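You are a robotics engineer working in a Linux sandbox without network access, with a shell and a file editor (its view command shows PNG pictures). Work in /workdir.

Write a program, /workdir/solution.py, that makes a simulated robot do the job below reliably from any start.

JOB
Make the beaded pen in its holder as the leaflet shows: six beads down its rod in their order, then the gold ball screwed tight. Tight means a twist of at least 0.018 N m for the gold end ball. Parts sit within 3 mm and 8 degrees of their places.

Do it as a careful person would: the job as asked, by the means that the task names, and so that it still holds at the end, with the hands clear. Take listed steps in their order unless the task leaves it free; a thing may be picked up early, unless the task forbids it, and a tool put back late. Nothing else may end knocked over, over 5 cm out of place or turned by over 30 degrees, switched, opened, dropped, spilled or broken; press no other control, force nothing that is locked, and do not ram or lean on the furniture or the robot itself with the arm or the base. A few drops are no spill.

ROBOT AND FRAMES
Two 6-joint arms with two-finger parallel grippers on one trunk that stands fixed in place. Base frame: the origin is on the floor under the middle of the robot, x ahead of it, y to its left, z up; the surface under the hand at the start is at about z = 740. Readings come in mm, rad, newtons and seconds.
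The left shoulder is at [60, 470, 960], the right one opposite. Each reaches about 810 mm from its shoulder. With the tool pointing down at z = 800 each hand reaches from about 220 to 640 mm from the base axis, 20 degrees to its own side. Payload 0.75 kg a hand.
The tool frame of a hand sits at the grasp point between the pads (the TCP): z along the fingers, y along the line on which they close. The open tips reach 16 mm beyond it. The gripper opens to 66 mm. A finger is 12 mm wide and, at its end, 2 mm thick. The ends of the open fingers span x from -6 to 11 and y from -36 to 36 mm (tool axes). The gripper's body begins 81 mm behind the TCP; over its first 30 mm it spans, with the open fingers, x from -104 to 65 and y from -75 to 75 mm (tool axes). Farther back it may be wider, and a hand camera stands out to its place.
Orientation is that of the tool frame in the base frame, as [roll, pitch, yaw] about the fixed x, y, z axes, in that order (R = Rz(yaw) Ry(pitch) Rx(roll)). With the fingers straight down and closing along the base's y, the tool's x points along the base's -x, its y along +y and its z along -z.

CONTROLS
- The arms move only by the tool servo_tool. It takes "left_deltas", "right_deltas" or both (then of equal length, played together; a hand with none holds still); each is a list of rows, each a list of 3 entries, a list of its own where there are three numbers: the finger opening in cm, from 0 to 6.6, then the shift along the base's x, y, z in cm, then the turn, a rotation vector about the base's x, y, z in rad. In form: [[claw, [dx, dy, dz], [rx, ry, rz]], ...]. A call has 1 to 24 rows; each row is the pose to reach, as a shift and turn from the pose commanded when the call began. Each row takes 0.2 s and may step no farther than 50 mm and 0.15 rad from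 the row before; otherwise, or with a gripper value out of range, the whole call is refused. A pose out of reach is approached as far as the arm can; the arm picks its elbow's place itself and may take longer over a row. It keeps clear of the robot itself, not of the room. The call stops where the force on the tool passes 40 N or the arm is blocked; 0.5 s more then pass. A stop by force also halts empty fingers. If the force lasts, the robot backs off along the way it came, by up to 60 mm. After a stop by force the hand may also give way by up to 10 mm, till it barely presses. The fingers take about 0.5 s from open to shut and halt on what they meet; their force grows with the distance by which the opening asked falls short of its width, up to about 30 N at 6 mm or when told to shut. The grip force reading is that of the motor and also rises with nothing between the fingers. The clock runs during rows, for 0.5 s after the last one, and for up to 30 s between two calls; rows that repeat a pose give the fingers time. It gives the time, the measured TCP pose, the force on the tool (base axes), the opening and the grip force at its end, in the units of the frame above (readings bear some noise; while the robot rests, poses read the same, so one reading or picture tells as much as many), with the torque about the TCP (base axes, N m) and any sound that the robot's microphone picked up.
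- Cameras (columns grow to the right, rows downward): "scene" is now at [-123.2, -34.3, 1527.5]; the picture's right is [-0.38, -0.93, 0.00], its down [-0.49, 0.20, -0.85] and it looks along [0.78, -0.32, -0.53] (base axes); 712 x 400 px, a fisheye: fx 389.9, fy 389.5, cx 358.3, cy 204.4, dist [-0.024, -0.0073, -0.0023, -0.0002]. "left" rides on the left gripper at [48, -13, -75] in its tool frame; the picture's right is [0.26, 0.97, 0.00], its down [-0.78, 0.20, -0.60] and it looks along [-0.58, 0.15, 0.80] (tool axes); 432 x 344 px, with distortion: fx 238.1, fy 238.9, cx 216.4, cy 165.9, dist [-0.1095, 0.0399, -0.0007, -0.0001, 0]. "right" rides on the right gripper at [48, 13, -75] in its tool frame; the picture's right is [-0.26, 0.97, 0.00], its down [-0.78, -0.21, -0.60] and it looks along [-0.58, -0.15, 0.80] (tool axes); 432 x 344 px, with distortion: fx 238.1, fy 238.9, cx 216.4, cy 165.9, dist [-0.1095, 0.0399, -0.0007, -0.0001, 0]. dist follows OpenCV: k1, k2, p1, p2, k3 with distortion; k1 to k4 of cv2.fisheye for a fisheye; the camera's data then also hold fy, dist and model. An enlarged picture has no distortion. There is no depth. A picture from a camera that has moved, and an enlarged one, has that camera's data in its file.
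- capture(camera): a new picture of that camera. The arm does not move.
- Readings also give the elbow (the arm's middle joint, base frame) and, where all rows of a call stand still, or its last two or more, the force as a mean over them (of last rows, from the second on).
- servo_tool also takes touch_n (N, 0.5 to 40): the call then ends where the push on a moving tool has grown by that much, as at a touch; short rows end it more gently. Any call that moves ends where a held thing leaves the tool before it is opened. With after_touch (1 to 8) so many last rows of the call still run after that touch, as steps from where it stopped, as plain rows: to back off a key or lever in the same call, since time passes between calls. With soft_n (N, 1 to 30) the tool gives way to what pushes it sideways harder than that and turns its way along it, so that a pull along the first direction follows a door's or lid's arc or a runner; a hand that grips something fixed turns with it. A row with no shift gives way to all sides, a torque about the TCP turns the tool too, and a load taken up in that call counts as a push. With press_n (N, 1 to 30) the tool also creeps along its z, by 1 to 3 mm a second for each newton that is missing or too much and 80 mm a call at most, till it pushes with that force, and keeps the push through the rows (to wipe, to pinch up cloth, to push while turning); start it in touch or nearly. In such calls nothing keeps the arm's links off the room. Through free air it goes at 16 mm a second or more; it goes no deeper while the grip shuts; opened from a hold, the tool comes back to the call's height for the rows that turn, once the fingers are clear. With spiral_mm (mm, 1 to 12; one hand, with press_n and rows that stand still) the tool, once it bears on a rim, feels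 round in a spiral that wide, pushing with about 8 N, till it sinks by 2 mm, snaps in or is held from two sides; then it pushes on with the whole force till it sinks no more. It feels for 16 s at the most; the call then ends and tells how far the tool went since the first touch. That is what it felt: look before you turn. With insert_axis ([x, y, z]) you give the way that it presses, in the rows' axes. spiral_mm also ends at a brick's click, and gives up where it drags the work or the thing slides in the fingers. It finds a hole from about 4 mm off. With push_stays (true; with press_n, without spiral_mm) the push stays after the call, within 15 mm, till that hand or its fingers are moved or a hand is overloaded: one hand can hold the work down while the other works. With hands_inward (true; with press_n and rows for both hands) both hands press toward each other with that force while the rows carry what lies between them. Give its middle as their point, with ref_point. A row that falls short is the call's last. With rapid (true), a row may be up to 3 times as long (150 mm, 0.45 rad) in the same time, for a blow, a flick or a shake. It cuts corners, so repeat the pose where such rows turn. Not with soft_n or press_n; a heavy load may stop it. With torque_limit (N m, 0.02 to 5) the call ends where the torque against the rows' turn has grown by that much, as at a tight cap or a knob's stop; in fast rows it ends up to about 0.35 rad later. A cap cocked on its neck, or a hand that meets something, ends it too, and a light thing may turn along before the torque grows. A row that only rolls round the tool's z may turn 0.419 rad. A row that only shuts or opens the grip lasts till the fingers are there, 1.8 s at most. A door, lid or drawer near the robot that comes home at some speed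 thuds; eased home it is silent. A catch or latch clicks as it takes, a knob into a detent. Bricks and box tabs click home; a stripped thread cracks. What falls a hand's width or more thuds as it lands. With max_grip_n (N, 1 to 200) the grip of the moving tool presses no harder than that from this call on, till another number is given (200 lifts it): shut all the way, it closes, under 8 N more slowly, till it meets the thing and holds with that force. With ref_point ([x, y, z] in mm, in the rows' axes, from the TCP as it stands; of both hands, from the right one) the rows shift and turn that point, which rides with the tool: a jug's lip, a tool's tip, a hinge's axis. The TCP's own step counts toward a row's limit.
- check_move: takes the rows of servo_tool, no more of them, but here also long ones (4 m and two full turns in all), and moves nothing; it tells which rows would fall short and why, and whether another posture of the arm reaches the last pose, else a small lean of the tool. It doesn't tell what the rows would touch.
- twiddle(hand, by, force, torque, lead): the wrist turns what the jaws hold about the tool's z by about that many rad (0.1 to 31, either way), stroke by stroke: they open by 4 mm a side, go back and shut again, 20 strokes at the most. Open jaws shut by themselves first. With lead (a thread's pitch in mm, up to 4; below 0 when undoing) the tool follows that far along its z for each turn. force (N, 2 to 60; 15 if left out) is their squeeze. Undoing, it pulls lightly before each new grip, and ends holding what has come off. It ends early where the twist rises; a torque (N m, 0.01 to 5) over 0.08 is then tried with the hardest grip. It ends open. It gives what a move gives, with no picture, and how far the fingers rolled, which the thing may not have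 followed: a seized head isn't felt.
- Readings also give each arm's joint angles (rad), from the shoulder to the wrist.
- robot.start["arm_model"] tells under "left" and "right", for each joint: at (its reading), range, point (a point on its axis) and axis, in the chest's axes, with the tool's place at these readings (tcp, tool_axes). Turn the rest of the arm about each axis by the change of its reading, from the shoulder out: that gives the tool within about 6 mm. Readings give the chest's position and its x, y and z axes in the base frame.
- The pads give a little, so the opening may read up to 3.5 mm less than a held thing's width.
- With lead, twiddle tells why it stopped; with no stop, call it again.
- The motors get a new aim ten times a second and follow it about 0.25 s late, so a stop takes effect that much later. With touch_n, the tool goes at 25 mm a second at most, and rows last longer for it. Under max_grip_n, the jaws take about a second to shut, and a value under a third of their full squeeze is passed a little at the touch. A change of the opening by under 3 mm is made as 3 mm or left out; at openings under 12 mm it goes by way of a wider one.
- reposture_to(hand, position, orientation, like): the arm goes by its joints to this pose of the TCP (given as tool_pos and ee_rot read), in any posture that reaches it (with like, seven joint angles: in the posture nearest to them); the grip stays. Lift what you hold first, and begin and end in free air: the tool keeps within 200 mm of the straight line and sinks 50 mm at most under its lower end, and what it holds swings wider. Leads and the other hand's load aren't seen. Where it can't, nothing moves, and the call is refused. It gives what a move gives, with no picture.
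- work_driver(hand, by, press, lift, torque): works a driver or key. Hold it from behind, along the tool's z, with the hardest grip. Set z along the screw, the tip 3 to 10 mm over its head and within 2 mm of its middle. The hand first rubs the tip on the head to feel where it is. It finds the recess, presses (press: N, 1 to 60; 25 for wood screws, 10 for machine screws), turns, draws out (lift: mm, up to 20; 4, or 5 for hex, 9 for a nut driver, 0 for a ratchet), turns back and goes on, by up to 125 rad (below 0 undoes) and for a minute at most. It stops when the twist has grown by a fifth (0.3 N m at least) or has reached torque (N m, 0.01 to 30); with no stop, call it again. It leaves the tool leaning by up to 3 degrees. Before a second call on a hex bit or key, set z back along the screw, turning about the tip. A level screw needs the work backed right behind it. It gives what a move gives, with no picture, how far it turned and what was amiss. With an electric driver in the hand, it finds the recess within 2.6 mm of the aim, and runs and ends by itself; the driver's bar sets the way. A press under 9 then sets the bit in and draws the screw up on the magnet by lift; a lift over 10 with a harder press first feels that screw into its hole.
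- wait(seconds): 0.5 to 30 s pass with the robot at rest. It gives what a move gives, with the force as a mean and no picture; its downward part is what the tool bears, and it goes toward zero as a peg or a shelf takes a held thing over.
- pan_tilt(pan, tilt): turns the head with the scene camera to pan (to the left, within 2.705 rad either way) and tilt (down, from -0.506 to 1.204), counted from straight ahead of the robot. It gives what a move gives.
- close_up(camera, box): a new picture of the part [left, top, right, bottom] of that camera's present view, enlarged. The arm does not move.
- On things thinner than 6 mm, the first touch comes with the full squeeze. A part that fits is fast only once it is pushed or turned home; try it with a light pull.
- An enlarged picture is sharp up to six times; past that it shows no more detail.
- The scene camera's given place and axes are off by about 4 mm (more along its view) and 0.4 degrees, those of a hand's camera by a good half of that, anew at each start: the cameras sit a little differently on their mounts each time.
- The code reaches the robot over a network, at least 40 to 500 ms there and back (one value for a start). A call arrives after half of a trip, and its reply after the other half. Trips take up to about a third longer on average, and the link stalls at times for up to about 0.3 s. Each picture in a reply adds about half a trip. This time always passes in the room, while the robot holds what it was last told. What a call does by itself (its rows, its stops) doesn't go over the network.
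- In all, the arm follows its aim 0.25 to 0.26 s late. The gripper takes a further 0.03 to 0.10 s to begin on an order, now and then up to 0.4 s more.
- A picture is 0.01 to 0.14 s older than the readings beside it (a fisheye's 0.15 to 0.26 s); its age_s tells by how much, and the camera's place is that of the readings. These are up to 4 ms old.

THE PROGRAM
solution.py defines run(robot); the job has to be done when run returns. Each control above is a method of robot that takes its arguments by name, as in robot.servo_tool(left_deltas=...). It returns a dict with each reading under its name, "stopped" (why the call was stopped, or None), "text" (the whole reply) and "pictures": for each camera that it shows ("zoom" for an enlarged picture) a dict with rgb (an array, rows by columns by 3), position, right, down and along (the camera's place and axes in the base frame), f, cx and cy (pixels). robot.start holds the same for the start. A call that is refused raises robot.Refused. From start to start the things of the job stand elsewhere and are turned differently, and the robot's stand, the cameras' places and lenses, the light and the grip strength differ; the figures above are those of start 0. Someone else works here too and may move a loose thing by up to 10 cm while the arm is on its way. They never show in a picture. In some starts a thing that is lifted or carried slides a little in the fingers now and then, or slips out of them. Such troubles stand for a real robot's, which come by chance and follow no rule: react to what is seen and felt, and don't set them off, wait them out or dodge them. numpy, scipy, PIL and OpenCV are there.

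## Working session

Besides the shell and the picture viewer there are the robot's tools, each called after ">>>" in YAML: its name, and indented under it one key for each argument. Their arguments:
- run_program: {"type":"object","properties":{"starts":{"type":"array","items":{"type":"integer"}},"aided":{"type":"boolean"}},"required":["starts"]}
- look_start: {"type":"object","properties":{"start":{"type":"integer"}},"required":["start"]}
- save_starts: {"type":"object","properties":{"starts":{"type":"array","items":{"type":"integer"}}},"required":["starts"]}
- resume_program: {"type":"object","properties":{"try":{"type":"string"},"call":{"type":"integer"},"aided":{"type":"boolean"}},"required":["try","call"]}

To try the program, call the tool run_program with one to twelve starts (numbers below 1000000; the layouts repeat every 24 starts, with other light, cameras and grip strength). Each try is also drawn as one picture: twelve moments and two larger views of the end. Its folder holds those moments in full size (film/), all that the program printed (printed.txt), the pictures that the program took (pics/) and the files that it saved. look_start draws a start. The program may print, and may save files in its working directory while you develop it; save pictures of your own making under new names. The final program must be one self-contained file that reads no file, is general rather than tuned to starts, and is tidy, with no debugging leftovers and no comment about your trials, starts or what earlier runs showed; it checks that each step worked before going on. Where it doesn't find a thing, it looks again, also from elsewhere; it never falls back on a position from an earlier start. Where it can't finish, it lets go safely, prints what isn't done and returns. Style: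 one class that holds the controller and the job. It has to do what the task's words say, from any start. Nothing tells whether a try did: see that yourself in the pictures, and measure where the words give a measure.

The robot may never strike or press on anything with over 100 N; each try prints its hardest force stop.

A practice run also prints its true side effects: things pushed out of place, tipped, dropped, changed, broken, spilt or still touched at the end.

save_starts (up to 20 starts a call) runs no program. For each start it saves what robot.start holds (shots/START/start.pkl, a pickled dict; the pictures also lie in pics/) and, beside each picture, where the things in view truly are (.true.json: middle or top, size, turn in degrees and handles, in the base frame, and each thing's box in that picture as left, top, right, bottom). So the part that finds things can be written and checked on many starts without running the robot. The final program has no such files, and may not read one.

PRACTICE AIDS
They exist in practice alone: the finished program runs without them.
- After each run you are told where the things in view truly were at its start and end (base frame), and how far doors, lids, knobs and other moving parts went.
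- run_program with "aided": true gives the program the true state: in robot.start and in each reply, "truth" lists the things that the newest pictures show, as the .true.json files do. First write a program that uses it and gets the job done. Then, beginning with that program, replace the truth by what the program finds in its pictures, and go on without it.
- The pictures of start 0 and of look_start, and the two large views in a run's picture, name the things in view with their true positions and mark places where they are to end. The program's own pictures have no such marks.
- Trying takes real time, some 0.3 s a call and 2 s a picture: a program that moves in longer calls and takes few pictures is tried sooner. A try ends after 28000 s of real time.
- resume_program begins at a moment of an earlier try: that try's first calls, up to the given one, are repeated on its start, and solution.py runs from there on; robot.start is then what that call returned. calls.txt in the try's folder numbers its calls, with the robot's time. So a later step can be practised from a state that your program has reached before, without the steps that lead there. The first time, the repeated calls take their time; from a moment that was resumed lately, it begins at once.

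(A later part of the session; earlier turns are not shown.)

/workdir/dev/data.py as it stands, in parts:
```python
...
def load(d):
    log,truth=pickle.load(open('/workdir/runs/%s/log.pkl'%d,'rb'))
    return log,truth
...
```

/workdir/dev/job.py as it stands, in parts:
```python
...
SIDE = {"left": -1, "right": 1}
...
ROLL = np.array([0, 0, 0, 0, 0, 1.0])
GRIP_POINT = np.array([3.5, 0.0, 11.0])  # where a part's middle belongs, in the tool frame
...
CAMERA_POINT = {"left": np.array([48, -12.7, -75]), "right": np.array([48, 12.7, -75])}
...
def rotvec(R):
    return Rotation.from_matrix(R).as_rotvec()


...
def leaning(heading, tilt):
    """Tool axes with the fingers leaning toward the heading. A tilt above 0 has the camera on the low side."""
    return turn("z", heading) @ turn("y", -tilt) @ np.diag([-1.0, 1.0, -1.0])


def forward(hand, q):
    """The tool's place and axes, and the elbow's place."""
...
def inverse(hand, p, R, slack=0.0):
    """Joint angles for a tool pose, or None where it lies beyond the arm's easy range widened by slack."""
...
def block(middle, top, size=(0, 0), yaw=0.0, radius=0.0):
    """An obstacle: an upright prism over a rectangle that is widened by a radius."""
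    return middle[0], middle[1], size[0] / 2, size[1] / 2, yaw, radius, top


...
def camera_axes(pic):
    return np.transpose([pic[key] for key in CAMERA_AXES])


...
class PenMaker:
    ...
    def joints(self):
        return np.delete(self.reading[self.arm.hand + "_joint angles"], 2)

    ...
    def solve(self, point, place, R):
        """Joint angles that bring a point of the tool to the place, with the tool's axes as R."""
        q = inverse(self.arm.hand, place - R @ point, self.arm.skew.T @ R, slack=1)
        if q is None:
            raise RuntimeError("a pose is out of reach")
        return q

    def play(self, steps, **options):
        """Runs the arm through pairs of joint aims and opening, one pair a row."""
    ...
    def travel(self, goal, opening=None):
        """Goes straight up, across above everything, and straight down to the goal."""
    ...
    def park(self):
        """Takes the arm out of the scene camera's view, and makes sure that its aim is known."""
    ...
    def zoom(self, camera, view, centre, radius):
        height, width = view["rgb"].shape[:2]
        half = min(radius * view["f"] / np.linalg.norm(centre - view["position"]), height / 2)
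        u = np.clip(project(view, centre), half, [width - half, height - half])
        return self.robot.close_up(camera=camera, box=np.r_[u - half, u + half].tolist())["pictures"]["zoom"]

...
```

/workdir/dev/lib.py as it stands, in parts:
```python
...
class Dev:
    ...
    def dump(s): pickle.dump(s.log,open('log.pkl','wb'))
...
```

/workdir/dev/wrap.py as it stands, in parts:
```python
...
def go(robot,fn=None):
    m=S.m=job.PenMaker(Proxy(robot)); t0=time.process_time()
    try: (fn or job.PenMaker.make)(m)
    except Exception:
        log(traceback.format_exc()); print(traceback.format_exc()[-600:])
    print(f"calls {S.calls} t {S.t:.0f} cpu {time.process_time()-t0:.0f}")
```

```bash
cd /workdir; cat > /tmp/a.py <<'E'
import sys,pickle,glob; sys.path.insert(0,'/workdir/dev')
from job import *
np.set_printoptions(precision=1,suppress=True,linewidth=170)
L=pickle.load(open(sorted(glob.glob('/workdir/runs/*/L.pkl'))[-1],'rb'))
def jac(q):
    p,R,_=forward('left',q); J=[]
    for j in range(6):
        p1,R1,_=forward('left',q+np.eye(6)[j]*1e-5); J.append(np.r_[(p1-p)/1e3,rotvec(R1@R.T)]/1e-5)
    return np.array(J)
a0=L[0]['aim']; print(np.round(a0,2).tolist())
f=lambda v,k=4:''.join(f'{x:{k}.0f}' for x in v)
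for e in L:
    print(f"{e['tag']:6s} aim{f((e['aim']-a0)*1e3)} | q{f((e['q']-a0)*1e3)} | tau{f(100*jac(e['q'])@np.r_[e['F'],e['M']],5)} | {np.array(e['p'])-L[0]['p']}")
E
python3 /tmp/a.py
```

```text
[0.78, 0.85, 0.57, -0.0, 1.24, -0.01]
arrive aim   0   0   0   0   0   0 | q   0  18   0  -2  10   6 | tau    3   84  178    6  170    4 | [0. 0. 0.]
hold   aim   0   0   0   0   0   0 | q   0  20  -2   3   8   1 | tau   32  -91  -65    9  -24    4 | [-0.3 -1.1  0.4]
hold   aim   0   0   0   0   0   0 | q   0  20  -2   3   8   1 | tau  -21  -35  -15   -6    4    2 | [-0.3 -1.1  0.2]
hold   aim   0   0   0   0   0   0 | q   0  20  -2   3   8  -1 | tau   -3  -36  -30   -5  -15    1 | [-0.3 -1.1  0.1]
hold   aim   0   0   0   0   0   0 | q   0  20  -2   3   8  -1 | tau   15   15    5    4   -0    6 | [-0.3 -1.  -0.1]
q5+    aim   0   0   0   0   3   0 | q   0  21  10   3   1  -1 | tau  -41 -136 -164  -11 -119    5 | [-0.6 -0.8 -5.7]
q5+    aim   0   0   0   0   6   0 | q   0  21   8  -0   4  -1 | tau   37  -88 -115   14  -86    3 | [-0.6 -0.1 -5.4]
q5+    aim   0   0   0   0   9   0 | q   0  20   7  -0  13  -1 | tau   15   40   78    4   74    2 | [-1.5  1.  -4.2]
q5+    aim   0   0   0   0  12   0 | q   0  23  14  -0   8  -1 | tau   39 -151 -194   10 -146    0 | [-1.4  1.  -8.2]
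q5+    aim   0   0   0   0  15   0 | q   0  18   3   1  25  -1 | tau  -27   66  177   -8  180   -0 | [-2.8  2.  -2.5]
q5+    aim   0   0   0   0  18   0 | q   0  21   0   1  25  -1 | tau   56  -68 -104   15  -86    0 | [-2.4  1.4 -3. ]
q5-    aim   0   0   0   0  15   0 | q   0  20   8   1  25  -1 | tau  -27   59  148   -8  147   -4 | [-3.1  2.3 -5.3]
q5-    aim   0   0   0   0  12   0 | q   0  21   5  -0  18  -1 | tau   33  -71  -63   15  -36    2 | [-1.9  1.4 -4.5]
q5-    aim   0   0   0   0   9   0 | q   0  20   5  -0  22  -1 | tau   15  171  227    7  177    1 | [-2.4  1.9 -4.1]
q5-    aim   0   0   0   0   6   0 | q   0  21   1  -2  15  -1 | tau  -31  -77  -82   -5  -54    2 | [-0.8  0.8 -3.3]
q5-    aim   0   0   0   0   3   0 | q   0  21   3  -2  15  -1 | tau    2  -59  -73    5  -53    5 | [-0.8  0.8 -3.4]
q5-    aim   0   0   0   0   0   0 | q   0  20   7   3  10  -1 | tau    2  167  217   -3  166   -1 | [-1.3  0.1 -3.5]
q5-    aim   0   0   0   0  -3   0 | q   0  21  15   1  -4  -1 | tau  -46    4   -7   -8  -12    2 | [-0.4 -0.5 -7.3]
q5-    aim   0   0   0   0  -6   0 | q   0  20  10   1   3  -1 | tau    6   84  161    2  147    0 | [-0.6 -0.3 -4.2]
q4+    aim   0   0   0   3  -6   0 | q   0  20  -2   1   8  -1 | tau   19  100  194    9  180    5 | [ 0.3 -0.7  0.2]
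q4+    aim   0   0   0   6  -6   0 | q   0  21  -4   1   4  -1 | tau  -18  -36  -43   -6  -31   -0 | [ 0.6 -1.  -0.8]
q4+    aim   0   0   0   9  -6   0 | q   0  23  -4   1   4  -1 | tau  -14 -101  -81   -8  -37   -8 | [ 0.7 -1.2 -0.8]
q4+    aim   0   0   0  12  -6   0 | q   0  23  -6  10   6  -1 | tau  -24  -95  -87  -14  -49   -6 | [-0.6 -2.4 -0.8]
q4+    aim   0   0   0  15  -6   0 | q   0  25  15  12 -10  -1 | tau  -45  -67 -155  -15 -148   -1 | [-0.7 -2.7 -8.8]
q4+    aim   0   0   0  18  -6   0 | q   0  21  10  15   1  -2 | tau  -13  135  178  -10  136   -0 | [-2.2 -2.5 -5.8]
q4-    aim   0   0   0  15  -6   0 | q   0  23  10  15   1  -2 | tau   49  148  173    9  125   -5 | [-2.1 -2.5 -5.7]
q4-    aim   0   0   0  12  -6   0 | q   0  23   8  15  -4  -1 | tau   50  -76 -105   20  -83    3 | [-1.3 -3.2 -6. ]
q4-    aim   0   0   0   9  -6   0 | q   0  23  10  15  -4  -1 | tau   53  -46  -84   17  -77   -1 | [-1.3 -3.1 -6.1]
q4-    aim   0   0   0   6  -6   0 | q   0  23  10  15  -4  -2 | tau   -8   -6  -12    1  -11    8 | [-1.2 -3.1 -6.1]
q4-    aim   0   0   0   3  -6   0 | q   0  23   3   3   3  -1 | tau    4   35   27    4   16    2 | [-0.1 -1.1 -3.8]
q4-    aim   0   0   0   0  -6   0 | q   0  21   7   3   3  -1 | tau   23   65  129    9  119    3 | [-0.1 -0.9 -3.8]
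q4-    aim   0   0   0  -3  -6   0 | q   0  21   5   3   3  -1 | tau   53   91  163   15  146   -0 | [-0.1 -0.9 -3.7]
q4-    aim   0   0   0  -6  -6   0 | q   0  21   5   3   3  -1 | tau    9   71  127    5  115    7 | [ 0.  -0.9 -3.6]
q3+    aim   0  -4   8  -6 -10   0 | q   0  21   5   3   3  -1 | tau   14   54   99    6   91    3 | [ 0.1 -0.9 -3.6]
q3+    aim   0  -8  16  -6 -14   0 | q   0  23  12  -2   1  -1 | tau  -25  111  142   -3  106    5 | [-0.2  0.4 -7.2]
q3+    aim   0 -12  24  -6 -18   0 | q   0  23  12  -2   1  -1 | tau   35   99  133   12  103    1 | [-0.2  0.3 -7. ]
q3+    aim   0 -16  32  -6 -22   0 | q   0  25  19  -2  -6  -1 | tau   12  -82 -163    5 -148    1 | [  0.2   0.  -10.5]
q3+    aim   0 -20  40  -6 -26   0 | q   0  25  19  -2  -6  -1 | tau   77  -68 -148   28 -139    7 | [  0.2   0.1 -10.5]
q3+    aim   0 -24  48  -6 -30   0 | q   0  25  36  -2 -13  -1 | tau   12 -137 -262    5 -234    3 | [ -0.7   0.9 -16.4]
hold   aim   0 -24  48  -6 -30   0 | q   0  25  36  -2 -15  -1 | tau  -13 -103 -235    2 -220    6 | [ -0.8   0.9 -16.2]
hold   aim   0 -24  48  -6 -30   0 | q   0  25  36  -2 -15  -1 | tau  -23 -105 -234   -4 -219    2 | [ -0.8   1.  -16.1]
hold   aim   0 -24  48  -6 -30   0 | q   0  23  38  -2 -15  -1 | tau   48  -97 -233   16 -221    3 | [ -0.8   1.  -15.9]
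q3-    aim   0 -20  40  -6 -26   0 | q   0  21  40  -2 -13  -1 | tau   59  113   82   20   31    5 | [ -1.2   1.6 -15.7]
q3-    aim   0 -16  32  -6 -22   0 | q   0  21  36  -2 -11  -1 | tau   -6  141  126    5   68    7 | [ -1.    1.5 -14.2]
q3-    aim   0 -12  24  -6 -18   0 | q   0  21  36  -2 -10  -1 | tau   37  136  112   17   52    5 | [ -1.    1.5 -13.9]
q3-    aim   0  -8  16  -6 -14   0 | q   0  20  26  -2  -4  -1 | tau  -26   88  124   -5   98    2 | [-0.5  0.9 -9.4]
q3-    aim   0  -4   8  -6 -10   0 | q   0  18  10  -2   3  -1 | tau    1   72  149    6  142    6 | [ 0.1  0.5 -3.4]
q3-    aim   0   0   0  -6  -6   0 | q   0  20   8  -2  -3  -1 | tau  -29  -59  -43   -7  -16   -2 | [ 0.8 -0.2 -2.8]
q3-    aim   0   4  -8  -6  -2   0 | q   0  18   5  -4   1  -1 | tau   24  159  245    8  206    3 | [ 1.1 -0.2 -0.6]
q3-    aim   0   8 -16  -6   2   0 | q   0  20   1  -4   3  -1 | tau  -27  108  190   -7  169    0 | [ 1.4 -0.5 -0.3]
hold   aim   0   8 -16  -6   2   0 | q   0  20   1  -4   3  -1 | tau   51  120  210   22  187    3 | [ 1.4 -0.5 -0.3]
hold   aim   0   8 -16  -6   2   0 | q   0  20   0  -4   3  -1 | tau  -23   83  166   -4  156    2 | [ 1.5 -0.6 -0.2]
hold   aim   0   8 -16  -6   2   0 | q   0  20   0  -4   3  -1 | tau  -27   56  161   -3  166    2 | [ 1.5 -0.6 -0.2]
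q2+    aim   0  13 -16  -6   2   0 | q   0  30 -12  -4  13  -1 | tau   35  178  242   12  195   -2 | [ 1.4 -0.3 -3.5]
q2+    aim   0  18 -16  -6   2   0 | q   0  35  -6  -4  -1  -1 | tau   -6 -157 -157   -1  -99    4 | [ 2.3 -1.3 -8.6]
q2+    aim   0  23 -16  -6   2   0 | q   0  35  -2  -4   6  -1 | tau  -13  174  253    1  211    4 | [  1.1  -0.3 -10. ]
q2+    aim   0  28 -16  -6   2   0 | q   0  46  -2  -4  -3  -1 | tau   -5  -75  -94   -1  -70   -1 | [  2.2  -1.3 -15.7]
q2+    aim   0  33 -16  -6   2   0 | q   0  44   0  -4   4  -1 | tau  -29   61  173   -4  176    2 | [  1.1   0.  -16.2]
q2+    aim   0  38 -16  -6   2   0 | q   0  48  -2  -4   1  -1 | tau   12    1   44    4   56   -0 | [  1.6  -0.8 -17.1]
q2+    aim   0  43 -16  -6   2   0 | q   0  53   5  -4  -1  -1 | tau    0   76  173    7  170    3 | [  0.9  -0.2 -23.2]
q2+    aim   0  48 -16  -6   2   0 | q   0  58   1  -4  -1  -1 | tau  -50   29  123  -15  134   -0 | [  1.5  -0.7 -25.2]
q2-    aim   0  43 -16  -6   2   0 | q   0  67 -26  -2  22  -1 | tau   49  149  229   16  198    2 | [  1.3  -0.2 -22.7]
q2-    aim   0  38 -16  -6   2   0 | q   0  72  -7  -4   3  -1 | tau   66   66  -24   25  -71    6 | [  1.8  -0.6 -31.7]
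q2-    aim   0  33 -16  -6   2   0 | q   0  72 -21  -4  15  -1 | tau   -3  -69 -144   -3 -139   -3 | [  1.9  -0.7 -27. ]
q2-    aim   0  28 -16  -6   2   0 | q   0  70 -16  -4   8  -1 | tau  -22  -51 -158  -13 -168   -3 | [  1.9  -0.9 -28.5]
q2-    aim   0  23 -16  -6   2   0 | q   0  65  -7  -7   1  -1 | tau  -18   44  -68   -7 -112   -2 | [  2.6  -0.6 -26.6]
q2-    aim   0  18 -16  -6   2   0 | q   0  63 -23  -6  13  -1 | tau   -7  -84 -203   -6 -206   -7 | [  2.4  -1.1 -21.4]
q2-    aim   0  13 -16  -6   2   0 | q   0  58 -16  -7   8  -1 | tau  -11 -104 -230    0 -226    1 | [  2.9  -0.8 -19.5]
q2-    aim   0   8 -16  -6   2   0 | q   0  53 -14  -4   8  -1 | tau  -15   41 -105   -6 -155    0 | [  2.   -0.8 -16.9]
q2-    aim   0   3 -16  -6   2   0 | q   0  49 -12  -4  11  -1 | tau   31   66  -53    7 -109   -1 | [  1.6  -0.2 -15.3]
q2-    aim   0  -2 -16  -6   2   0 | q   0  41 -11  -7   8  -1 | tau   60   -0 -153   18 -191   -2 | [  2.1  -0.5 -10.3]
q1+    aim   3  -2 -16  -6   2   0 | q   0  34   0  -7  -3  -1 | tau   39   32  -86   11 -128   -2 | [ 2.4 -0.5 -8.7]
q1+    aim   6  -2 -16  -6   2   0 | q   0  32   1  -6   1  -1 | tau  -14   87   50   -8    9   -2 | [ 1.6 -0.4 -8.9]
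q1+    aim   9  -2 -16  -6   2   0 | q   5  32  -2  -6   4  -1 | tau  -48  139   78  -12   13   -2 | [-0.5 -2.2 -7.9]
q1+    aim  12  -2 -16  -6   2   0 | q   9  32  -2  -7   4  -1 | tau   22    8  -27    9  -38   -2 | [-1.9 -3.7 -7.5]
q1+    aim  15  -2 -16  -6   2   0 | q  12  32  -2  -7   6  -1 | tau  -26  178  147   -9   77   -2 | [-3.5 -4.8 -7.3]
q1-    aim  12  -2 -16  -6   2   0 | q  12  32  -6  -6   8  -1 | tau    2  -16  -62   -0  -67    1 | [-3.6 -5.1 -6.9]
q1-    aim   9  -2 -16  -6   2   0 | q  12  32  -6  -6  10  -1 | tau    1  -24  -83    2  -88    7 | [-4.  -5.2 -6.4]
q1-    aim   6  -2 -16  -6   2   0 | q  11  30  -4  -6  10  -1 | tau   26  105   98    8   57   -6 | [-4.1 -4.9 -5.9]
q1-    aim   3  -2 -16  -6   2   0 | q   9  28  -9  -6  11  -1 | tau   12  129  142    4   98   -1 | [-2.2 -3.5 -3.7]
q1-    aim   0  -2 -16  -6   2   0 | q   4  32  -6  -6   3  -1 | tau    2 -110 -204    1 -186    1 | [ 0.4 -2.6 -5.8]
q1-    aim  -3  -2 -16  -6   2   0 | q   2  30  -6  -6   3  -1 | tau   -9    8  -70   -5  -92    1 | [ 1.5 -1.2 -5.6]
```

```bash
cd /workdir; cat > solution.py <<'E'
import sys,os; sys.path.insert(0,'/workdir/dev')
import wrap,pickle
from job import *
def part(m):
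    k=int(os.getcwd().split('start')[-1]) if 'start' in os.getcwd() else 0
    m.arm=m.arms['left']; m.park(); m.blocks=[block((0,0),740,radius=2000)]
    L=[]
    def rec(tag):
        r=m.reading; L.append(dict(tag=tag,t=r['t'],aim=m.arm.aim.copy(),q=m.joints(),p=r['left_tool_pos'],rot=r['left_ee_rot'],F=r['left_ft_force'],M=r['left_moment']))
    def step(tag,dq,n,rows=1):
        for _ in range(n):
            if k==2:
                m.arm.aim=q=m.arm.aim+np.array(dq)/1e3; p,R,_=forward('left',q)
                m.reading=m.robot.reposture_to(hand='left',position=p.tolist(),like=np.insert(q,2,0).tolist(),orientation=Rotation.from_matrix(R).as_euler('xyz').tolist())
            else: m.play([(m.arm.aim+np.array(dq)/1e3,30)]*rows)
            rec(tag)
    R=leaning(-0.78,{0:0.7,2:0.46}[k])
    m.travel(m.solve(GRIP_POINT,np.array([525,10,960.]),R)); rec('arrive')
    step('hold',[0]*6,2)
    step('q5+',[0,0,0,0,3,0],6); step('q5-',[0,0,0,0,-3,0],8)
    step('q4+',[0,0,0,3,0,0],6); step('q4-',[0,0,0,-3,0,0],8)
    if k==0:
        step('q6+',[0,0,0,0,0,3],8)
        for i in range(3): step('roll',[0,0,0,0,0,400],1); step('roll',[0,0,0,0,0,-400],1)
    step('q3+',[0,0,3,0,0,0],7); step('q3-',[0,0,-3,0,0,0],8)
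    step('q2+',[0,3,0,0,0,0],6)
    pickle.dump(L,open('L.pkl','wb'))
def run(robot):
    wrap.go(robot,part)
E
cat > /tmp/a.py <<'E'
import sys,pickle,glob; sys.path.insert(0,'/workdir/dev')
from job import *
np.set_printoptions(precision=1,suppress=True,linewidth=170)
for fn in sys.argv[1:]:
  L=pickle.load(open(fn,'rb'))
  a0=L[0]['aim']; print(np.round(a0,2).tolist(),L[-1]['t'])
  f=lambda v,k=4:''.join(f'{x:{k}.0f}' for x in v)
  for e in L:
    print(f"{e['tag']:4.4s}{f((e['aim']-a0)*1e3)} |{f((e['q']-a0)*1e3)} |"+''.join(f'{x:5.1f}' for x in np.array(e['p'])-L[0]['p']))
E
```

```text
(no output)
```

>>> run_program:
  starts: [0,2]
  aided: true

```text
start 0: the program ran to its end; ended at 60 s after 68 calls; force stops 0; side effects: none; picture: runs/023_start0/film.png
truly, at the start (base frame, mm): white round bead middle [358.0, 69.0, 748.0], turned -112.0 degrees; teal faceted bead middle [498.0, 46.0, 747.0], turned 81.0 degrees; black flat bead middle [497.0, -178.0, 763.0], turned -100.0 degrees; pink ribbed bead middle [568.0, 269.0, 751.0], turned -20.0 degrees; yellow flat bead middle [447.0, -142.0, 763.0], turned -100.0 degrees; purple round bead middle [428.0, 247.0, 748.0], turned 2.0 degrees; gold end ball middle [548.0, 152.0, 760.0], turned -100.0 degrees; pink pen blank middle [475.0, -40.0, 829.0], turned -90.0 degrees; bead board middle [536.0, 163.0, 752.0], turned -110.0 degrees; blue faceted bead middle [572.0, 179.0, 765.0], turned -110.0 degrees; red round bead middle [429.0, -249.0, 766.0], turned -100.0 degrees; bead board middle [465.0, -200.0, 752.0], turned -100.0 degrees; green ribbed bead middle [488.0, -232.0, 769.0], turned -100.0 degrees
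truly, at the end (base frame, mm): white round bead middle [358.0, 69.0, 748.0], turned -112.0 degrees; teal faceted bead middle [498.0, 46.0, 747.0], turned 81.0 degrees; black flat bead middle [497.0, -178.0, 763.0], turned -100.0 degrees; pink ribbed bead middle [568.0, 269.0, 751.0], turned -20.0 degrees; yellow flat bead middle [447.0, -142.0, 763.0], turned -100.0 degrees; purple round bead middle [428.0, 247.0, 748.0], turned 2.0 degrees; gold end ball middle [548.0, 152.0, 760.0], turned -100.0 degrees; pink pen blank middle [475.0, -40.0, 829.0], turned -90.0 degrees; blue faceted bead middle [572.0, 179.0, 765.0], turned -110.0 degrees; bead board middle [536.0, 163.0, 752.0], turned -110.0 degrees; leaflet middle [777.0, 20.0, 873.0], turned -102.0 degrees; bead board middle [465.0, -200.0, 752.0], turned -100.0 degrees; green ribbed bead middle [488.0, -232.0, 769.0], turned -100.0 degrees; red round bead middle [429.0, -249.0, 766.0], turned -100.0 degrees
calls 68 t 60 cpu 0

start 2: the program ran to its end; ended at 48 s after 54 calls; force stops 0; side effects: none; picture: runs/023_start2/film.png
truly, at the start (base frame, mm): white round bead middle [574.0, 86.0, 748.0], turned -33.0 degrees; teal faceted bead middle [415.0, 234.0, 747.0], turned 158.0 degrees; black flat bead middle [533.0, -154.0, 763.0], turned -64.0 degrees; pink ribbed bead middle [651.0, 104.0, 751.0], turned 24.0 degrees; yellow flat bead middle [470.0, -155.0, 763.0], turned -64.0 degrees; gold end ball middle [412.0, 198.0, 748.0], turned -9.0 degrees; pink pen blank middle [525.0, 10.0, 829.0], turned -90.0 degrees; bead board middle [520.0, -191.0, 752.0], turned -64.0 degrees; red round bead middle [519.0, -252.0, 766.0], turned -64.0 degrees; green ribbed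 bead middle [557.0, -203.0, 769.0], turned -64.0 degrees; bead board middle [525.0, 195.0, 752.0], turned -90.0 degrees; blue faceted bead middle [553.0, 222.0, 765.0], turned -90.0 degrees
truly, at the end (base frame, mm): white round bead middle [574.0, 86.0, 748.0], turned -33.0 degrees; teal faceted bead middle [415.0, 234.0, 747.0], turned 158.0 degrees; black flat bead middle [533.0, -154.0, 763.0], turned -64.0 degrees; pink ribbed bead middle [651.0, 104.0, 751.0], turned 24.0 degrees; yellow flat bead middle [470.0, -155.0, 763.0], turned -64.0 degrees; gold end ball middle [412.0, 198.0, 748.0], turned -9.0 degrees; pink pen blank middle [525.0, 10.0, 829.0], turned -90.0 degrees; bead board middle [525.0, 195.0, 752.0], turned -90.0 degrees; blue faceted bead middle [553.0, 222.0, 765.0], turned -90.0 degrees; green ribbed bead middle [557.0, -203.0, 769.0], turned -64.0 degrees; bead board middle [520.0, -191.0, 752.0], turned -64.0 degrees; red round bead middle [519.0, -252.0, 766.0], turned -64.0 degrees; leaflet middle [851.0, 132.0, 873.0], turned -109.0 degrees
calls 54 t 48 cpu 0
```

```bash
cd /workdir; python3 /tmp/a.py runs/023_start*/L.pkl
```

```text
[0.78, 0.62, 1.09, 0.0, 0.72, -0.01] 60.0
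arri   0   0   0   0   0   0 |   6   9   6  -1   2   8 |  0.0  0.0  0.0
hold   0   0   0   0   0   0 |   6  13   6  -5   6   8 | -0.1  0.9 -2.6
hold   0   0   0   0   0   0 |   6  13   6  -5   6   6 |  0.0  0.9 -2.8
q5+    0   0   0   0   3   0 |   6  13   6  -5   6   6 |  0.0  1.0 -2.9
q5+    0   0   0   0   6   0 |   4  13   6  -0   7   3 | -0.1  1.1 -3.2
q5+    0   0   0   0   9   0 |   4  15   9  -0   7   3 | -0.4  1.2 -4.5
q5+    0   0   0   0  12   0 |   4  15  11  -1  13   1 | -1.1  2.5 -5.6
q5+    0   0   0   0  15   0 |   4  15   9  -1  16   1 | -1.2  2.9 -6.0
q5+    0   0   0   0  18   0 |   2  15  11   4  23  -2 | -1.8  4.0 -7.0
q5-    0   0   0   0  15   0 |   2  15  11   4  23  -2 | -1.7  4.0 -7.0
q5-    0   0   0   0  12   0 |   2  15   9   4  18  -2 | -1.0  3.2 -6.4
q5-    0   0   0   0   9   0 |   2  15   9   2  14  -2 | -0.6  3.1 -6.2
q5-    0   0   0   0   6   0 |   2  15  11   2  16  -2 | -0.8  3.4 -6.5
q5-    0   0   0   0   3   0 |   2  15  11   7   4  -4 | -0.1  1.8 -5.3
q5-    0   0   0   0   0   0 |   2  15  11   7   4  -4 | -0.1  1.8 -5.5
q5-    0   0   0   0  -3   0 |   2  15  11  -0   4  -2 |  0.8  2.4 -5.5
q5-    0   0   0   0  -6   0 |   2  15  11  -5   0   1 |  1.5  2.6 -5.2
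q4+    0   0   0   3  -6   0 |   2  15  11   4   0   1 |  0.8  2.1 -5.4
q4+    0   0   0   6  -6   0 |   2  15  11   4   0   1 |  0.9  2.1 -5.5
q4+    0   0   0   9  -6   0 |   2  16  11  11   0   1 |  0.3  1.2 -5.4
q4+    0   0   0  12  -6   0 |   2  16  11  11   0   1 |  0.3  1.2 -5.4
q4+    0   0   0  15  -6   0 |   2  16  11  11   0   1 |  0.3  1.2 -5.4
q4+    0   0   0  18  -6   0 |   2  16  11  18   0   1 | -0.3  0.5 -5.5
q4-    0   0   0  15  -6   0 |   2  16  11  20   0   1 | -0.3  0.5 -5.5
q4-    0   0   0  12  -6   0 |   2  16  11  20   0   1 | -0.2  0.5 -5.5
q4-    0   0   0   9  -6   0 |   2  16  11   4  -1   1 |  1.3  1.5 -5.3
q4-    0   0   0   6  -6   0 |   2  16  11   4  -1   1 |  1.3  1.5 -5.4
q4-    0   0   0   3  -6   0 |   2  16  11   4  -1   1 |  1.3  1.6 -5.5
q4-    0   0   0   0  -6   0 |   2  16  11   4  -1   1 |  1.2  1.7 -5.7
q4-    0   0   0  -3  -6   0 |   1  16  11   4   0   1 |  1.2  1.8 -5.8
q4-    0   0   0  -6  -6   0 |   1  16  11  -8   0   1 |  2.5  3.0 -5.9
q6+    0   0   0  -6  -6   3 |   1  16  11  -8   0   1 |  2.6  3.0 -5.9
q6+    0   0   0  -6  -6   6 |   1  16  11  -8   0   8 |  2.6  3.0 -5.9
q6+    0   0   0  -6  -6   9 |   1  16  11  -8   0   8 |  2.6  3.0 -5.9
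q6+    0   0   0  -6  -6  12 |   1  16   9  -8   0   8 |  2.6  3.0 -5.9
q6+    0   0   0  -6  -6  15 |   1  16   9  -8   0  15 |  2.7  3.0 -5.9
q6+    0   0   0  -6  -6  18 |   1  16   9  -8   0  15 |  2.7  3.0 -5.9
q6+    0   0   0  -6  -6  21 |   1  18   9  -8   0  18 |  2.7  3.0 -5.9
q6+    0   0   0  -6  -6  24 |   1  18   9  -8   0  18 |  2.7  3.0 -6.0
roll   0   0   0  -6  -6 424 |   1  18   9  -1  -1 408 |  2.0  2.4 -5.8
roll   0   0   0  -6  -6  24 |   1  18   9  -8  -1  39 |  2.8  3.2 -5.8
roll   0   0   0  -6  -6 424 |   1  18   9 -12   0 415 |  3.1  3.5 -5.9
roll   0   0   0  -6  -6  24 |   1  18   9  -8  -1  29 |  2.9  3.2 -5.9
roll   0   0   0  -6  -6 424 |   1  18   9 -10   0 418 |  3.1  3.4 -6.0
roll   0   0   0  -6  -6  24 |   1  18   9  -5  -1  32 |  2.6  2.8 -5.9
q3+    0   0   3  -6  -6  24 |   1  18  13  -5  -7  27 |  2.8  2.7 -6.6
q3+    0   0   6  -6  -6  24 |   1  18  18  -8  -3  27 |  1.8  4.1 -9.3
q3+    0   0   9  -6  -6  24 |   1  18  18  -8  -7  27 |  2.4  3.6 -9.0
q3+    0   0  12  -6  -6  24 |   1  18  20 -10  -7  27 |  2.0  4.3-10.3
q3+    0   0  15  -6  -6  24 |   1  18  21  -8   0  27 |  1.3  4.9-11.5
q3+    0   0  18  -6  -6  24 |   1  18  21  -8   0  27 |  1.3  5.0-11.7
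q3+    0   0  21  -6  -6  24 |   1  18  30  -8  -5  27 |  0.5  5.7-14.6
q3-    0   0  18  -6  -6  24 |   1  18  30  -8  -3  27 |  0.1  6.0-15.1
q3-    0   0  15  -6  -6  24 |   1  18  27  -8   4  25 | -0.1  6.3-14.4
q3-    0   0  12  -6  -6  24 |   1  18  21  -6   6  25 |  0.3  5.5-12.4
q3-    0   0   9  -6  -6  24 |   1  18  21  -5   4  25 |  0.4  5.2-12.1
q3-    0   0   6  -6  -6  24 |   1  18  16  -5  -5  25 |  1.8  3.6 -9.3
q3-    0   0   3  -6  -6  24 |   1  18  14  -5   6  25 |  1.2  4.3 -9.8
q3-    0   0   0  -6  -6  24 |   1  20  14  -5  -8  27 |  2.9  2.8 -7.8
q3-    0   0  -3  -6  -6  24 |   1  18   9  -5   4  25 |  2.2  3.6 -7.4
q2+    0   3  -3  -6  -6  24 |   1  18   9  -5   4  25 |  2.4  3.4 -7.1
q2+    0   6  -3  -6  -6  24 |   1  20   9  -5  -1  25 |  3.0  2.9 -6.5
q2+    0   9  -3  -6  -6  24 |   1  20   9  -6  -8  27 |  3.7  2.3 -6.0
q2+    0  12  -3  -6  -6  24 |   1  22  13 -12  -7  25 |  3.4  3.4 -8.7
q2+    0  15  -3  -6  -6  24 |   1  23  13  -8  -5  25 |  3.5  3.4-10.3
q2+    0  18  -3  -6  -6  24 |   1  29  13  -8  -3  25 |  3.0  3.4-13.7
[0.78, 0.85, 0.57, -0.0, 1.24, -0.01] 48.4
arri   0   0   0   0   0   0 |   4  16   5  -0   8   8 |  0.0  0.0  0.0
hold   0   0   0   0   0   0 |   4  18   1  -0   8   8 |  0.6 -0.4  0.8
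hold   0   0   0   0   0   0 |   4  18   1  -0   8   8 |  0.7 -0.3  0.7
q5+    0   0   0   0   3   0 |   4  20   5  -0   4   8 |  0.5 -0.4 -1.7
q5+    0   0   0   0   6   0 |   4  21  24  -0  -4   8 | -0.2  0.5 -9.8
q5+    0   0   0   0   9   0 |   4  18  15  -4  11   8 | -0.9  2.1 -5.5
q5+    0   0   0   0  12   0 |   4  18  14  -4  13   8 | -0.9  2.2 -5.2
q5+    0   0   0   0  15   0 |   4  21  14  -4  10   8 | -0.3  1.9 -6.3
q5+    0   0   0   0  18   0 |   4  20  15  -0  18   8 | -2.0  2.8 -6.9
q5-    0   0   0   0  15   0 |   4  20  15  -0  18   8 | -1.9  2.8 -6.9
q5-    0   0   0   0  12   0 |   4  18  10  -0  22   8 | -1.7  2.7 -4.3
q5-    0   0   0   0   9   0 |   4  20   0  -0  20   8 | -0.5  1.5 -1.3
q5-    0   0   0   0   6   0 |   4  20   1  -0  20   6 | -0.5  1.6 -1.4
q5-    0   0   0   0   3   0 |   4  21  15  -0   1   8 |  0.5  0.6 -6.8
q5-    0   0   0   0   0   0 |   4  21  15  -0   1   6 |  0.5  0.6 -6.7
q5-    0   0   0   0  -3   0 |   4  20   3  -0  10   6 |  0.8  0.7 -1.2
q5-    0   0   0   0  -6   0 |   4  21  17  -0  -8   6 |  1.6 -0.1 -6.5
q4+    0   0   0   3  -6   0 |   4  21  15  -0  -8   6 |  1.6  0.0 -6.4
q4+    0   0   0   6  -6   0 |   4  21   7   8   1  -1 |  0.3 -1.2 -3.2
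q4+    0   0   0   9  -6   0 |   2  21   8   8  -1  -1 |  0.4 -1.3 -3.2
q4+    0   0   0  12  -6   0 |   2  21   7   8   1  -1 |  0.2 -1.2 -2.7
q4+    0   0   0  15  -6   0 |   2  21   5  15  -3  -1 |  0.3 -2.2 -2.7
q4+    0   0   0  18  -6   0 |   2  21   7  15  -3  -1 |  0.3 -2.1 -2.8
q4-    0   0   0  15  -6   0 |   2  21   7  15  -3  -1 |  0.3 -2.1 -2.9
q4-    0   0   0  12  -6   0 |   2  21   8  15  -3  -1 |  0.1 -1.9 -3.0
q4-    0   0   0   9  -6   0 |   2  21   7  15  -3  -1 |  0.2 -1.9 -3.0
q4-    0   0   0   6  -6   0 |   2  21   7  13  -3  -1 |  0.4 -1.8 -2.9
q4-    0   0   0   3  -6   0 |   2  21   7  13  -3  -1 |  0.5 -1.7 -3.0
q4-    0   0   0   0  -6   0 |   2  23  10   1  -8  -1 |  2.2 -0.6 -5.0
q4-    0   0   0  -3  -6   0 |   2  23  17   1 -11  -1 |  2.2 -0.3 -7.1
q4-    0   0   0  -6  -6   0 |   2  23  17   1 -11  -1 |  2.3 -0.3 -7.2
q3+    0   0   3  -6  -6   0 |   2  21  17  -0  -1  -1 |  1.2  1.6 -6.7
q3+    0   0   6  -6  -6   0 |   2  23  14  -2  -4  -1 |  2.0  0.7 -6.4
q3+    0   0   9  -6  -6   0 |   2  23  21  -4  -6  -1 |  2.2  1.5 -8.8
q3+    0   0  12  -6  -6   0 |   2  23  21  -4  -8  -1 |  2.4  1.5 -9.0
q3+    0   0  15  -6  -6   0 |   2  23  29  -2  -4  -1 |  0.6  2.6-12.3
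q3+    0   0  18  -6  -6   0 |   2  25  35  -2 -11  -1 |  1.0  2.0-15.2
q3+    0   0  21  -6  -6   0 |   2  21  26  -6   3  -1 |  0.4  3.5-11.4
q3-    0   0  18  -6  -6   0 |   2  23  33  -6  -6  -1 |  1.0  3.1-14.1
q3-    0   0  15  -6  -6   0 |   2  21  31  -6  -1  -1 |  0.6  3.7-12.2
q3-    0   0  12  -6  -6   0 |   2  23  31  -6 -11  -1 |  2.0  2.5-13.0
q3-    0   0   9  -6  -6   0 |   2  21  28  -6  -3  -1 |  1.5  3.0-11.0
q3-    0   0   6  -6  -6   0 |   2  23  15  -6  -6  -1 |  2.8  1.5 -6.7
q3-    0   0   3  -6  -6   0 |   2  20   8  -6   3  -1 |  2.6  1.8 -3.2
q3-    0   0   0  -6  -6   0 |   2  20   8  -6   4  -1 |  2.4  2.0 -3.1
q3-    0   0  -3  -6  -6   0 |   2  20   7  -6   1  -1 |  3.1  1.5 -2.5
q2+    0   3  -3  -6  -6   0 |   2  21   8  -6  -6  -1 |  3.7  0.8 -3.5
q2+    0   6  -3  -6  -6   0 |   1  23  15  -6 -13  -1 |  4.0  0.7 -6.0
q2+    0   9  -3  -6  -6   0 |   1  21  10  -4 -10  -1 |  3.9  0.1 -4.3
q2+    0  12  -3  -6  -6   0 |   1  25   8  -4  -1  -1 |  2.7  1.1 -6.6
q2+    0  15  -3  -6  -6   0 |   1  28  12  -4 -10  -1 |  3.8  0.4 -8.6
q2+    0  18  -3  -6  -6   0 |   1  32   8  -4  -1  -1 |  2.9  1.3-10.6
```

```bash
cd /workdir; cat > /tmp/b.py <<'E'
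import sys,json,glob; sys.path.insert(0,'/workdir/dev')
from job import *
import pickle
np.set_printoptions(precision=3,suppress=True,linewidth=170)
st=pickle.load(open('shots/2/start.pkl','rb'))
G={h:Rotation.from_euler('xyz',st[h+'_ee_rot']).as_matrix().T@camera_axes(st['pictures'][h]) for h in SIDE}
for f in sorted(glob.glob('runs/021_start2/pics/*zoom.json')):
    j=json.load(open(f)); 
    if j['position'][2]>1400: continue
    for h in SIDE:
        R=Rotation.from_matrix(camera_axes(j)@G[h].T).as_matrix(); p=np.array(j['position'])-R@CAMERA_POINT[h]
        if (R[1,2]<0)==(h=='left'): print(f[-13:-10],h[0],p.round(1),inverse(h,p,R,9))
E
python3 /tmp/b.py; cat runs/021_start2/pics/$(ls runs/021_start2/pics | grep zoom.json | tail -1); grep -rh "text" runs/022_start2/printed.txt | head
```

```text
004 l [ 479.8  406.8 1138. ] [ 0.146 -0.058  1.446  0.007  1.3   -0.009]
006 l [ 480.9  407.5 1138.9] [ 0.147 -0.06   1.448  0.001  1.292 -0.008]
011 r [ 479.1 -406.5 1137.3] [ 0.15  -0.059  1.448  0.001  1.302 -0.001]
014 r [ 479.1 -406.6 1139.2] [ 0.15  -0.062  1.447  0.     1.299 -0.002]
025 l [519.7   9.5 958.9] [ 0.785  0.769  0.808  0.004  1.045 -0.797]
027 l [520.1  10.7 957.7] [0.785 0.769 0.811 0.    1.044 0.789]
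034 l [520.8  10.1 954.8] [ 0.76   0.733  0.904  0.098  0.942 -0.844]
036 l [521.5  10.9 956.1] [0.761 0.73  0.907 0.09  0.94  0.748]
045 r [519.7   6.2 957.7] [ 0.802  0.854  0.65   0.002  1.129 -0.799]
047 r [521.7   6.8 958.3] [0.801 0.857 0.645 0.002 1.122 0.785]
054 r [521.8  15.  950.3] [ 0.841  0.898  0.598 -0.115  1.13  -0.756]
057 r [522.   15.5 951. ] [ 0.841  0.895  0.604 -0.113  1.122  0.829]
067 l [563.6 102.1 802. ] [ 0.553  0.868  1.159  0.386  0.697 -0.739]
070 l [578.6  88.9 783.8] [ 0.561  0.968  1.028  0.366  0.71  -0.713]
075 l [578.5  88.  766.8] [ 0.562  0.997  1.037  0.392  0.666 -0.729]
080 l [580.2  90.6 770.6] [ 0.557  0.989  1.038  0.388  0.673 -0.739]
084 l [577.7  90.9 766.3] [ 0.559  0.991  1.049  0.392  0.665 -0.737]
089 l [578.6  90.9 807.6] [ 0.559  0.918  1.045  0.354  0.735 -0.696]
094 l [523.5  12.  951. ] [ 0.764  0.81   0.75   0.058  1.096 -0.811]
096 l [525.4  11.2 951.6] [0.763 0.814 0.74  0.056 1.095 0.774]
101 l [524.1   8.2 946. ] [ 0.771  0.806  0.78   0.047  1.048 -0.02 ]
103 l [522.   10.8 942.9] [ 0.771  0.797  0.803  0.044  1.044 -0.02 ]
106 l [523.5   8.5 947.2] [ 0.771  0.797  0.794  0.047  1.038 -0.023]
108 l [522.4   9.1 946.1] [ 0.771  0.796  0.799  0.049  1.041 -0.026]
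110 l [524.2  10.6 948. ] [ 0.771  0.794  0.795  0.034  1.043 -0.025]
115 l [521.9   8.9 947.1] [ 0.77   0.792  0.803  0.055  1.038 -0.028]
{"position": [459.0, 57.2, 989.6], "right": [0.5281, 0.8332, -0.1644], "down": [0.4441, -0.106, 0.8897], "along": [0.7239, -0.5427, -0.4259], "f": 625.1, "cx": 178.0, "cy": 328.6, "age_s": 0.028}
```

```bash
cd /workdir; cat > /tmp/fit.py <<'E'
import sys,pickle,glob,itertools; sys.path.insert(0,'/workdir/dev')
from job import *
np.set_printoptions(precision=1,suppress=True,linewidth=170)
Ls=[pickle.load(open(f'/workdir/runs/{d}/L.pkl','rb')) for d in('022_start2','023_start0')]
def jac(q):
    p,R,_=forward('left',q); J=[]
    for j in range(6):
        p1,R1,_=forward('left',q+np.eye(6)[j]*1e-5); J.append(np.r_[(p1-p)/1e3,rotvec(R1@R.T)]/1e-5)
    return np.array(J).T
Js=[jac(L[0]['aim']) for L in Ls]
def sim(L,J,lam,w,tp,tr,gain):
    W=np.r_[1,1,1,w,w,w]; A=J*W[:,None]; K=gain*A.T@np.linalg.inv(A@A.T+lam**2*np.eye(6))*W
    q=L[0]['aim'].copy(); prev=q.copy(); out=[]
    for e in L:
        for t in(.5,1):
            tgt=prev+(e['aim']-prev)*t
            for it in range(60):
                er=J@(tgt-q)
                if np.linalg.norm(er[:3])<tp and np.linalg.norm(er[3:])<tr: break
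                q=q+K@er
        prev=e['aim']; out.append(q.copy())
    return np.array(out)
def cost(L,aims):
    obs=np.array([e['q'] for e in L]); ok=np.array([e['tag']!='roll' for e in L]); tot=[]
    for j in range(5):
        fs=np.array([0,1,2,3,4,6,8,11,14])*1e-3; x=np.full(len(fs),aims[0,j]); P=[]
        for a in aims[:,j]: x=np.clip(x,a-fs,a+fs); P.append(x)
        r=(obs[:,j,None]-np.array(P))[ok]; tot.append(r.std(0).min()*1e3)
    return np.array(tot)
print('exact',[cost(L,np.array([e['aim'] for e in L])) for L in Ls])
res=[]
for par in itertools.product((.003,.01,.03,.06,.12),(.1,.2,.35,.6,1),(.0005,.001,.002),(.005,.01,.02),(1,.5)):
    c=[cost(L,sim(L,J,*par)) for L,J in zip(Ls,Js)]; res.append((np.sum(np.square(c)),par,c))
for r in sorted(res,key=lambda r:r[0])[:6]: print(r)
E
python3 /tmp/fit.py
cat > solution.py <<'E'
import sys,os; sys.path.insert(0,'/workdir/dev')
import wrap,pickle
from job import *
def part(m):
    m.arm=m.arms['left']; m.park(); m.blocks=[block((0,0),740,radius=2000)]
    L=[]
    def rec(tag):
        r=m.reading; L.append(dict(tag=tag,t=r['t'],aim=m.arm.aim.copy(),q=m.joints(),p=r['left_tool_pos'],rot=r['left_ee_rot'],F=r['left_ft_force'],M=r['left_moment']))
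    def step(tag,dq,n,wig):
        for _ in range(n):
            q=m.arm.aim+np.array(dq)/1e3
            m.play([(q+ROLL*w,30) for w in wig]); rec(tag)
    R=leaning(-0.78,0.53)
    m.travel(m.solve(GRIP_POINT,np.array([525,10,935.]),R)); rec('arrive')
    for wig in([.03,-.03,.03,0],):
        step('wig',[0]*6,5,wig)
        step('q5+',[0,0,0,0,3,0],6,wig); step('q5-',[0,0,0,0,-3,0],8,wig)
        step('q4+',[0,0,0,3,0,0],6,wig); step('q4-',[0,0,0,-3,0,0],8,wig)
    for i in range(6):
        step('down',[0,12,12,0,-24,0],1,[0,0]); step('up',[0,-12,-12,0,24,0],1,[0,0])
    pickle.dump(L,open('L.pkl','wb'))
def run(robot):
    wrap.go(robot,part)
E
```

```text
exact [array([0.4, 5.4, 6.7, 2.3, 5.4]), array([1.4, 1.8, 2. , 3.1, 3.2])]
(np.float64(123.067765981992), (0.03, 0.2, 0.0005, 0.005, 1), [array([0.4, 4.7, 6.4, 2.3, 5.1]), array([1.3, 1.8, 2. , 3.1, 3.2])])
(np.float64(123.46558616324573), (0.03, 0.2, 0.0005, 0.01, 1), [array([0.4, 4.7, 6.4, 2.3, 5.1]), array([1.3, 1.8, 2. , 3.2, 3.2])])
(np.float64(123.61173240847525), (0.03, 0.35, 0.0005, 0.005, 1), [array([0.4, 4.8, 6.3, 2.3, 5.1]), array([1.2, 1.8, 2. , 3.1, 3.2])])
(np.float64(123.88515486693424), (0.06, 0.35, 0.0005, 0.005, 1), [array([0.4, 4.8, 6.3, 2.3, 5.1]), array([1.3, 1.8, 2. , 3.1, 3.2])])
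(np.float64(123.89904016441348), (0.03, 0.2, 0.0005, 0.02, 1), [array([0.4, 4.7, 6.4, 2.3, 5.1]), array([1.3, 1.8, 2. , 3.2, 3.2])])
(np.float64(123.9907743769685), (0.06, 1, 0.0005, 0.005, 1), [array([0.4, 4.9, 6.2, 2.3, 5.1]), array([1.3, 1.8, 2. , 3.1, 3.2])])
```

>>> run_program:
  starts: [0]
  aided: true

```text
start 0: the program ran to its end; ended at 65 s after 48 calls; force stops 0; side effects: none; picture: runs/024_start0/film.png
truly, at the start (base frame, mm): white round bead middle [358.0, 69.0, 748.0], turned -112.0 degrees; teal faceted bead middle [498.0, 46.0, 747.0], turned 81.0 degrees; black flat bead middle [497.0, -178.0, 763.0], turned -100.0 degrees; pink ribbed bead middle [568.0, 269.0, 751.0], turned -20.0 degrees; yellow flat bead middle [447.0, -142.0, 763.0], turned -100.0 degrees; purple round bead middle [428.0, 247.0, 748.0], turned 2.0 degrees; gold end ball middle [548.0, 152.0, 760.0], turned -100.0 degrees; pink pen blank middle [475.0, -40.0, 829.0], turned -90.0 degrees; bead board middle [536.0, 163.0, 752.0], turned -110.0 degrees; blue faceted bead middle [572.0, 179.0, 765.0], turned -110.0 degrees; red round bead middle [429.0, -249.0, 766.0], turned -100.0 degrees; bead board middle [465.0, -200.0, 752.0], turned -100.0 degrees; green ribbed bead middle [488.0, -232.0, 769.0], turned -100.0 degrees
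truly, at the end (base frame, mm): white round bead middle [358.0, 69.0, 748.0], turned -112.0 degrees; teal faceted bead middle [498.0, 46.0, 747.0], turned 81.0 degrees; black flat bead middle [497.0, -178.0, 763.0], turned -100.0 degrees; pink ribbed bead middle [568.0, 269.0, 751.0], turned -20.0 degrees; yellow flat bead middle [447.0, -142.0, 763.0], turned -100.0 degrees; purple round bead middle [428.0, 247.0, 748.0], turned 2.0 degrees; gold end ball middle [548.0, 152.0, 760.0], turned -100.0 degrees; pink pen blank middle [475.0, -40.0, 829.0], turned -90.0 degrees; bead board middle [536.0, 163.0, 752.0], turned -110.0 degrees; blue faceted bead middle [572.0, 179.0, 765.0], turned -110.0 degrees; leaflet middle [777.0, 20.0, 873.0], turned -102.0 degrees; bead board middle [465.0, -200.0, 752.0], turned -100.0 degrees; green ribbed bead middle [488.0, -232.0, 769.0], turned -100.0 degrees; red round bead middle [429.0, -249.0, 766.0], turned -100.0 degrees
calls 48 t 65 cpu 0
```

```bash
cd /workdir; python3 /tmp/a.py runs/024_start*/L.pkl
```

```text
[0.78, 0.76, 0.85, 0.0, 0.98, -0.01] 65.3
arri   0   0   0   0   0   0 |   6  12  -0   2  11   1 |  0.0  0.0  0.0
wig    0   0   0   0   0   0 |   4  12   9  -2  -1  10 |  0.9  0.8 -2.9
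wig    0   0   0   0   0   0 |   2  12   9  -2   4  10 |  0.9  1.8 -3.5
wig    0   0   0   0   0   0 |   2  14   9  -0   2   6 |  1.2  1.5 -4.0
wig    0   0   0   0   0   0 |   2  14   9   3   2   1 |  1.1  1.0 -4.4
wig    0   0   0   0   0   0 |   2  14   9  -0   8   6 |  0.5  2.3 -4.9
q5+    0   0   0   0   3   0 |   2  14   9   3   6  -1 |  0.4  1.8 -4.9
q5+    0   0   0   0   6   0 |   2  16  11  -0   8  10 |  0.6  2.8 -6.3
q5+    0   0   0   0   9   0 |   2  16  13   5  11   3 | -0.7  3.3 -7.5
q5+    0   0   0   0  12   0 |   2  16  14   2   9   6 | -0.1  3.4 -8.0
q5+    0   0   0   0  15   0 |   2  16  14   2  23  -1 | -1.7  5.0 -9.0
q5+    0   0   0   0  18   0 |   2  16  16   3  15   5 | -1.2  4.2 -9.6
q5-    0   0   0   0  15   0 |   2  16  16  -0  18   5 | -1.2  5.2 -9.7
q5-    0   0   0   0  12   0 |   2  16  16  -0   9   8 |  0.0  4.1 -8.9
q5-    0   0   0   0   9   0 |   1  16  13  -2  15   6 | -0.1  4.9 -8.6
q5-    0   0   0   0   6   0 |   1  16  14   3   1   6 |  0.7  2.7 -7.9
q5-    0   0   0   0   3   0 |   1  16  13  -0   6   6 |  0.7  3.3 -7.7
q5-    0   0   0   0   0   0 |   1  16  11   2   8   6 |  1.0  3.2 -6.6
q5-    0   0   0   0  -3   0 |   1  18   6   3   6   5 |  1.5  2.0 -5.1
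q5-    0   0   0   0  -6   0 |   1  18   7   2  -5   5 |  2.8  1.4 -4.5
q4+    0   0   0   3  -6   0 |   1  18   7   2   1   3 |  2.1  2.0 -5.3
q4+    0   0   0   6  -6   0 |   1  18   7  10  -6   1 |  2.0  0.2 -5.1
q4+    0   0   0   9  -6   0 |   1  18   7   9   6   6 |  0.8  1.8 -6.1
q4+    0   0   0  12  -6   0 |   1  18   6  10  -3   6 |  1.8  0.1 -4.8
q4+    0   0   0  15  -6   0 |   1  18   6  10   1   8 |  1.3  0.6 -5.3
q4+    0   0   0  18  -6   0 |   1  18   6  16  -1   3 |  1.3 -0.2 -5.0
q4-    0   0   0  15  -6   0 |   1  18   9  14  -3   3 |  1.0  0.4 -6.8
q4-    0   0   0  12  -6   0 |   1  18   4  12   4   6 |  1.2  0.7 -4.9
q4-    0   0   0   9  -6   0 |   1  19   6   9  -5   6 |  2.2  0.7 -5.5
q4-    0   0   0   6  -6   0 |   1  19   9   3  -6   8 |  3.0  1.5 -6.5
q4-    0   0   0   3  -6   0 |   1  18   2   3   8   6 |  2.0  2.2 -4.9
q4-    0   0   0  -0  -6   0 |   1  19   6   2   2   1 |  2.5  2.0 -6.2
q4-    0   0   0  -3  -6   0 |   1  19   7  -2  -6   1 |  3.6  1.8 -6.0
q4-    0   0   0  -6  -6   0 |   1  19   9  -3  -1   5 |  2.9  2.8 -7.7
down   0  12  12  -6 -30   0 |   1  23  13  -3 -19   5 |  4.7  1.4 -9.4
up     0   0   0  -6  -6   0 |   1  23   9  -3   2   5 |  2.5  3.6-10.3
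down   0  12  12  -6 -30   0 |   1  26   9  -3 -13   5 |  4.5  1.7-11.2
up     0   0   0  -6  -6   0 |   1  26   9  -3  -1   5 |  2.9  2.9-12.2
down   0  12  12  -6 -30   0 |   1  28  11  -3 -19   5 |  4.9  1.2-11.2
up     0   0   0  -6  -6   0 |   1  26  11  -3  -1   5 |  2.6  3.5-12.9
down   0  12  12  -6 -30   0 |   1  28  14  -3 -20   5 |  4.8  1.6-13.1
up     0   0   0  -6  -6   0 |   1  26   9  -3   2   3 |  2.5  3.8-13.0
down   0  12  12  -6 -30   0 |   1  28   9  -3 -15   3 |  4.8  1.5-11.2
up     0   0   0  -6  -6   0 |   1  26   9  -3   2   3 |  2.8  3.6-12.8
down   0  12  12  -6 -30   0 |  -1  28   7  -3 -17   3 |  5.3  1.0-10.8
up     0   0   0  -6  -6   0 |   1  28   9  -3   2   3 |  2.8  3.8-12.6
```

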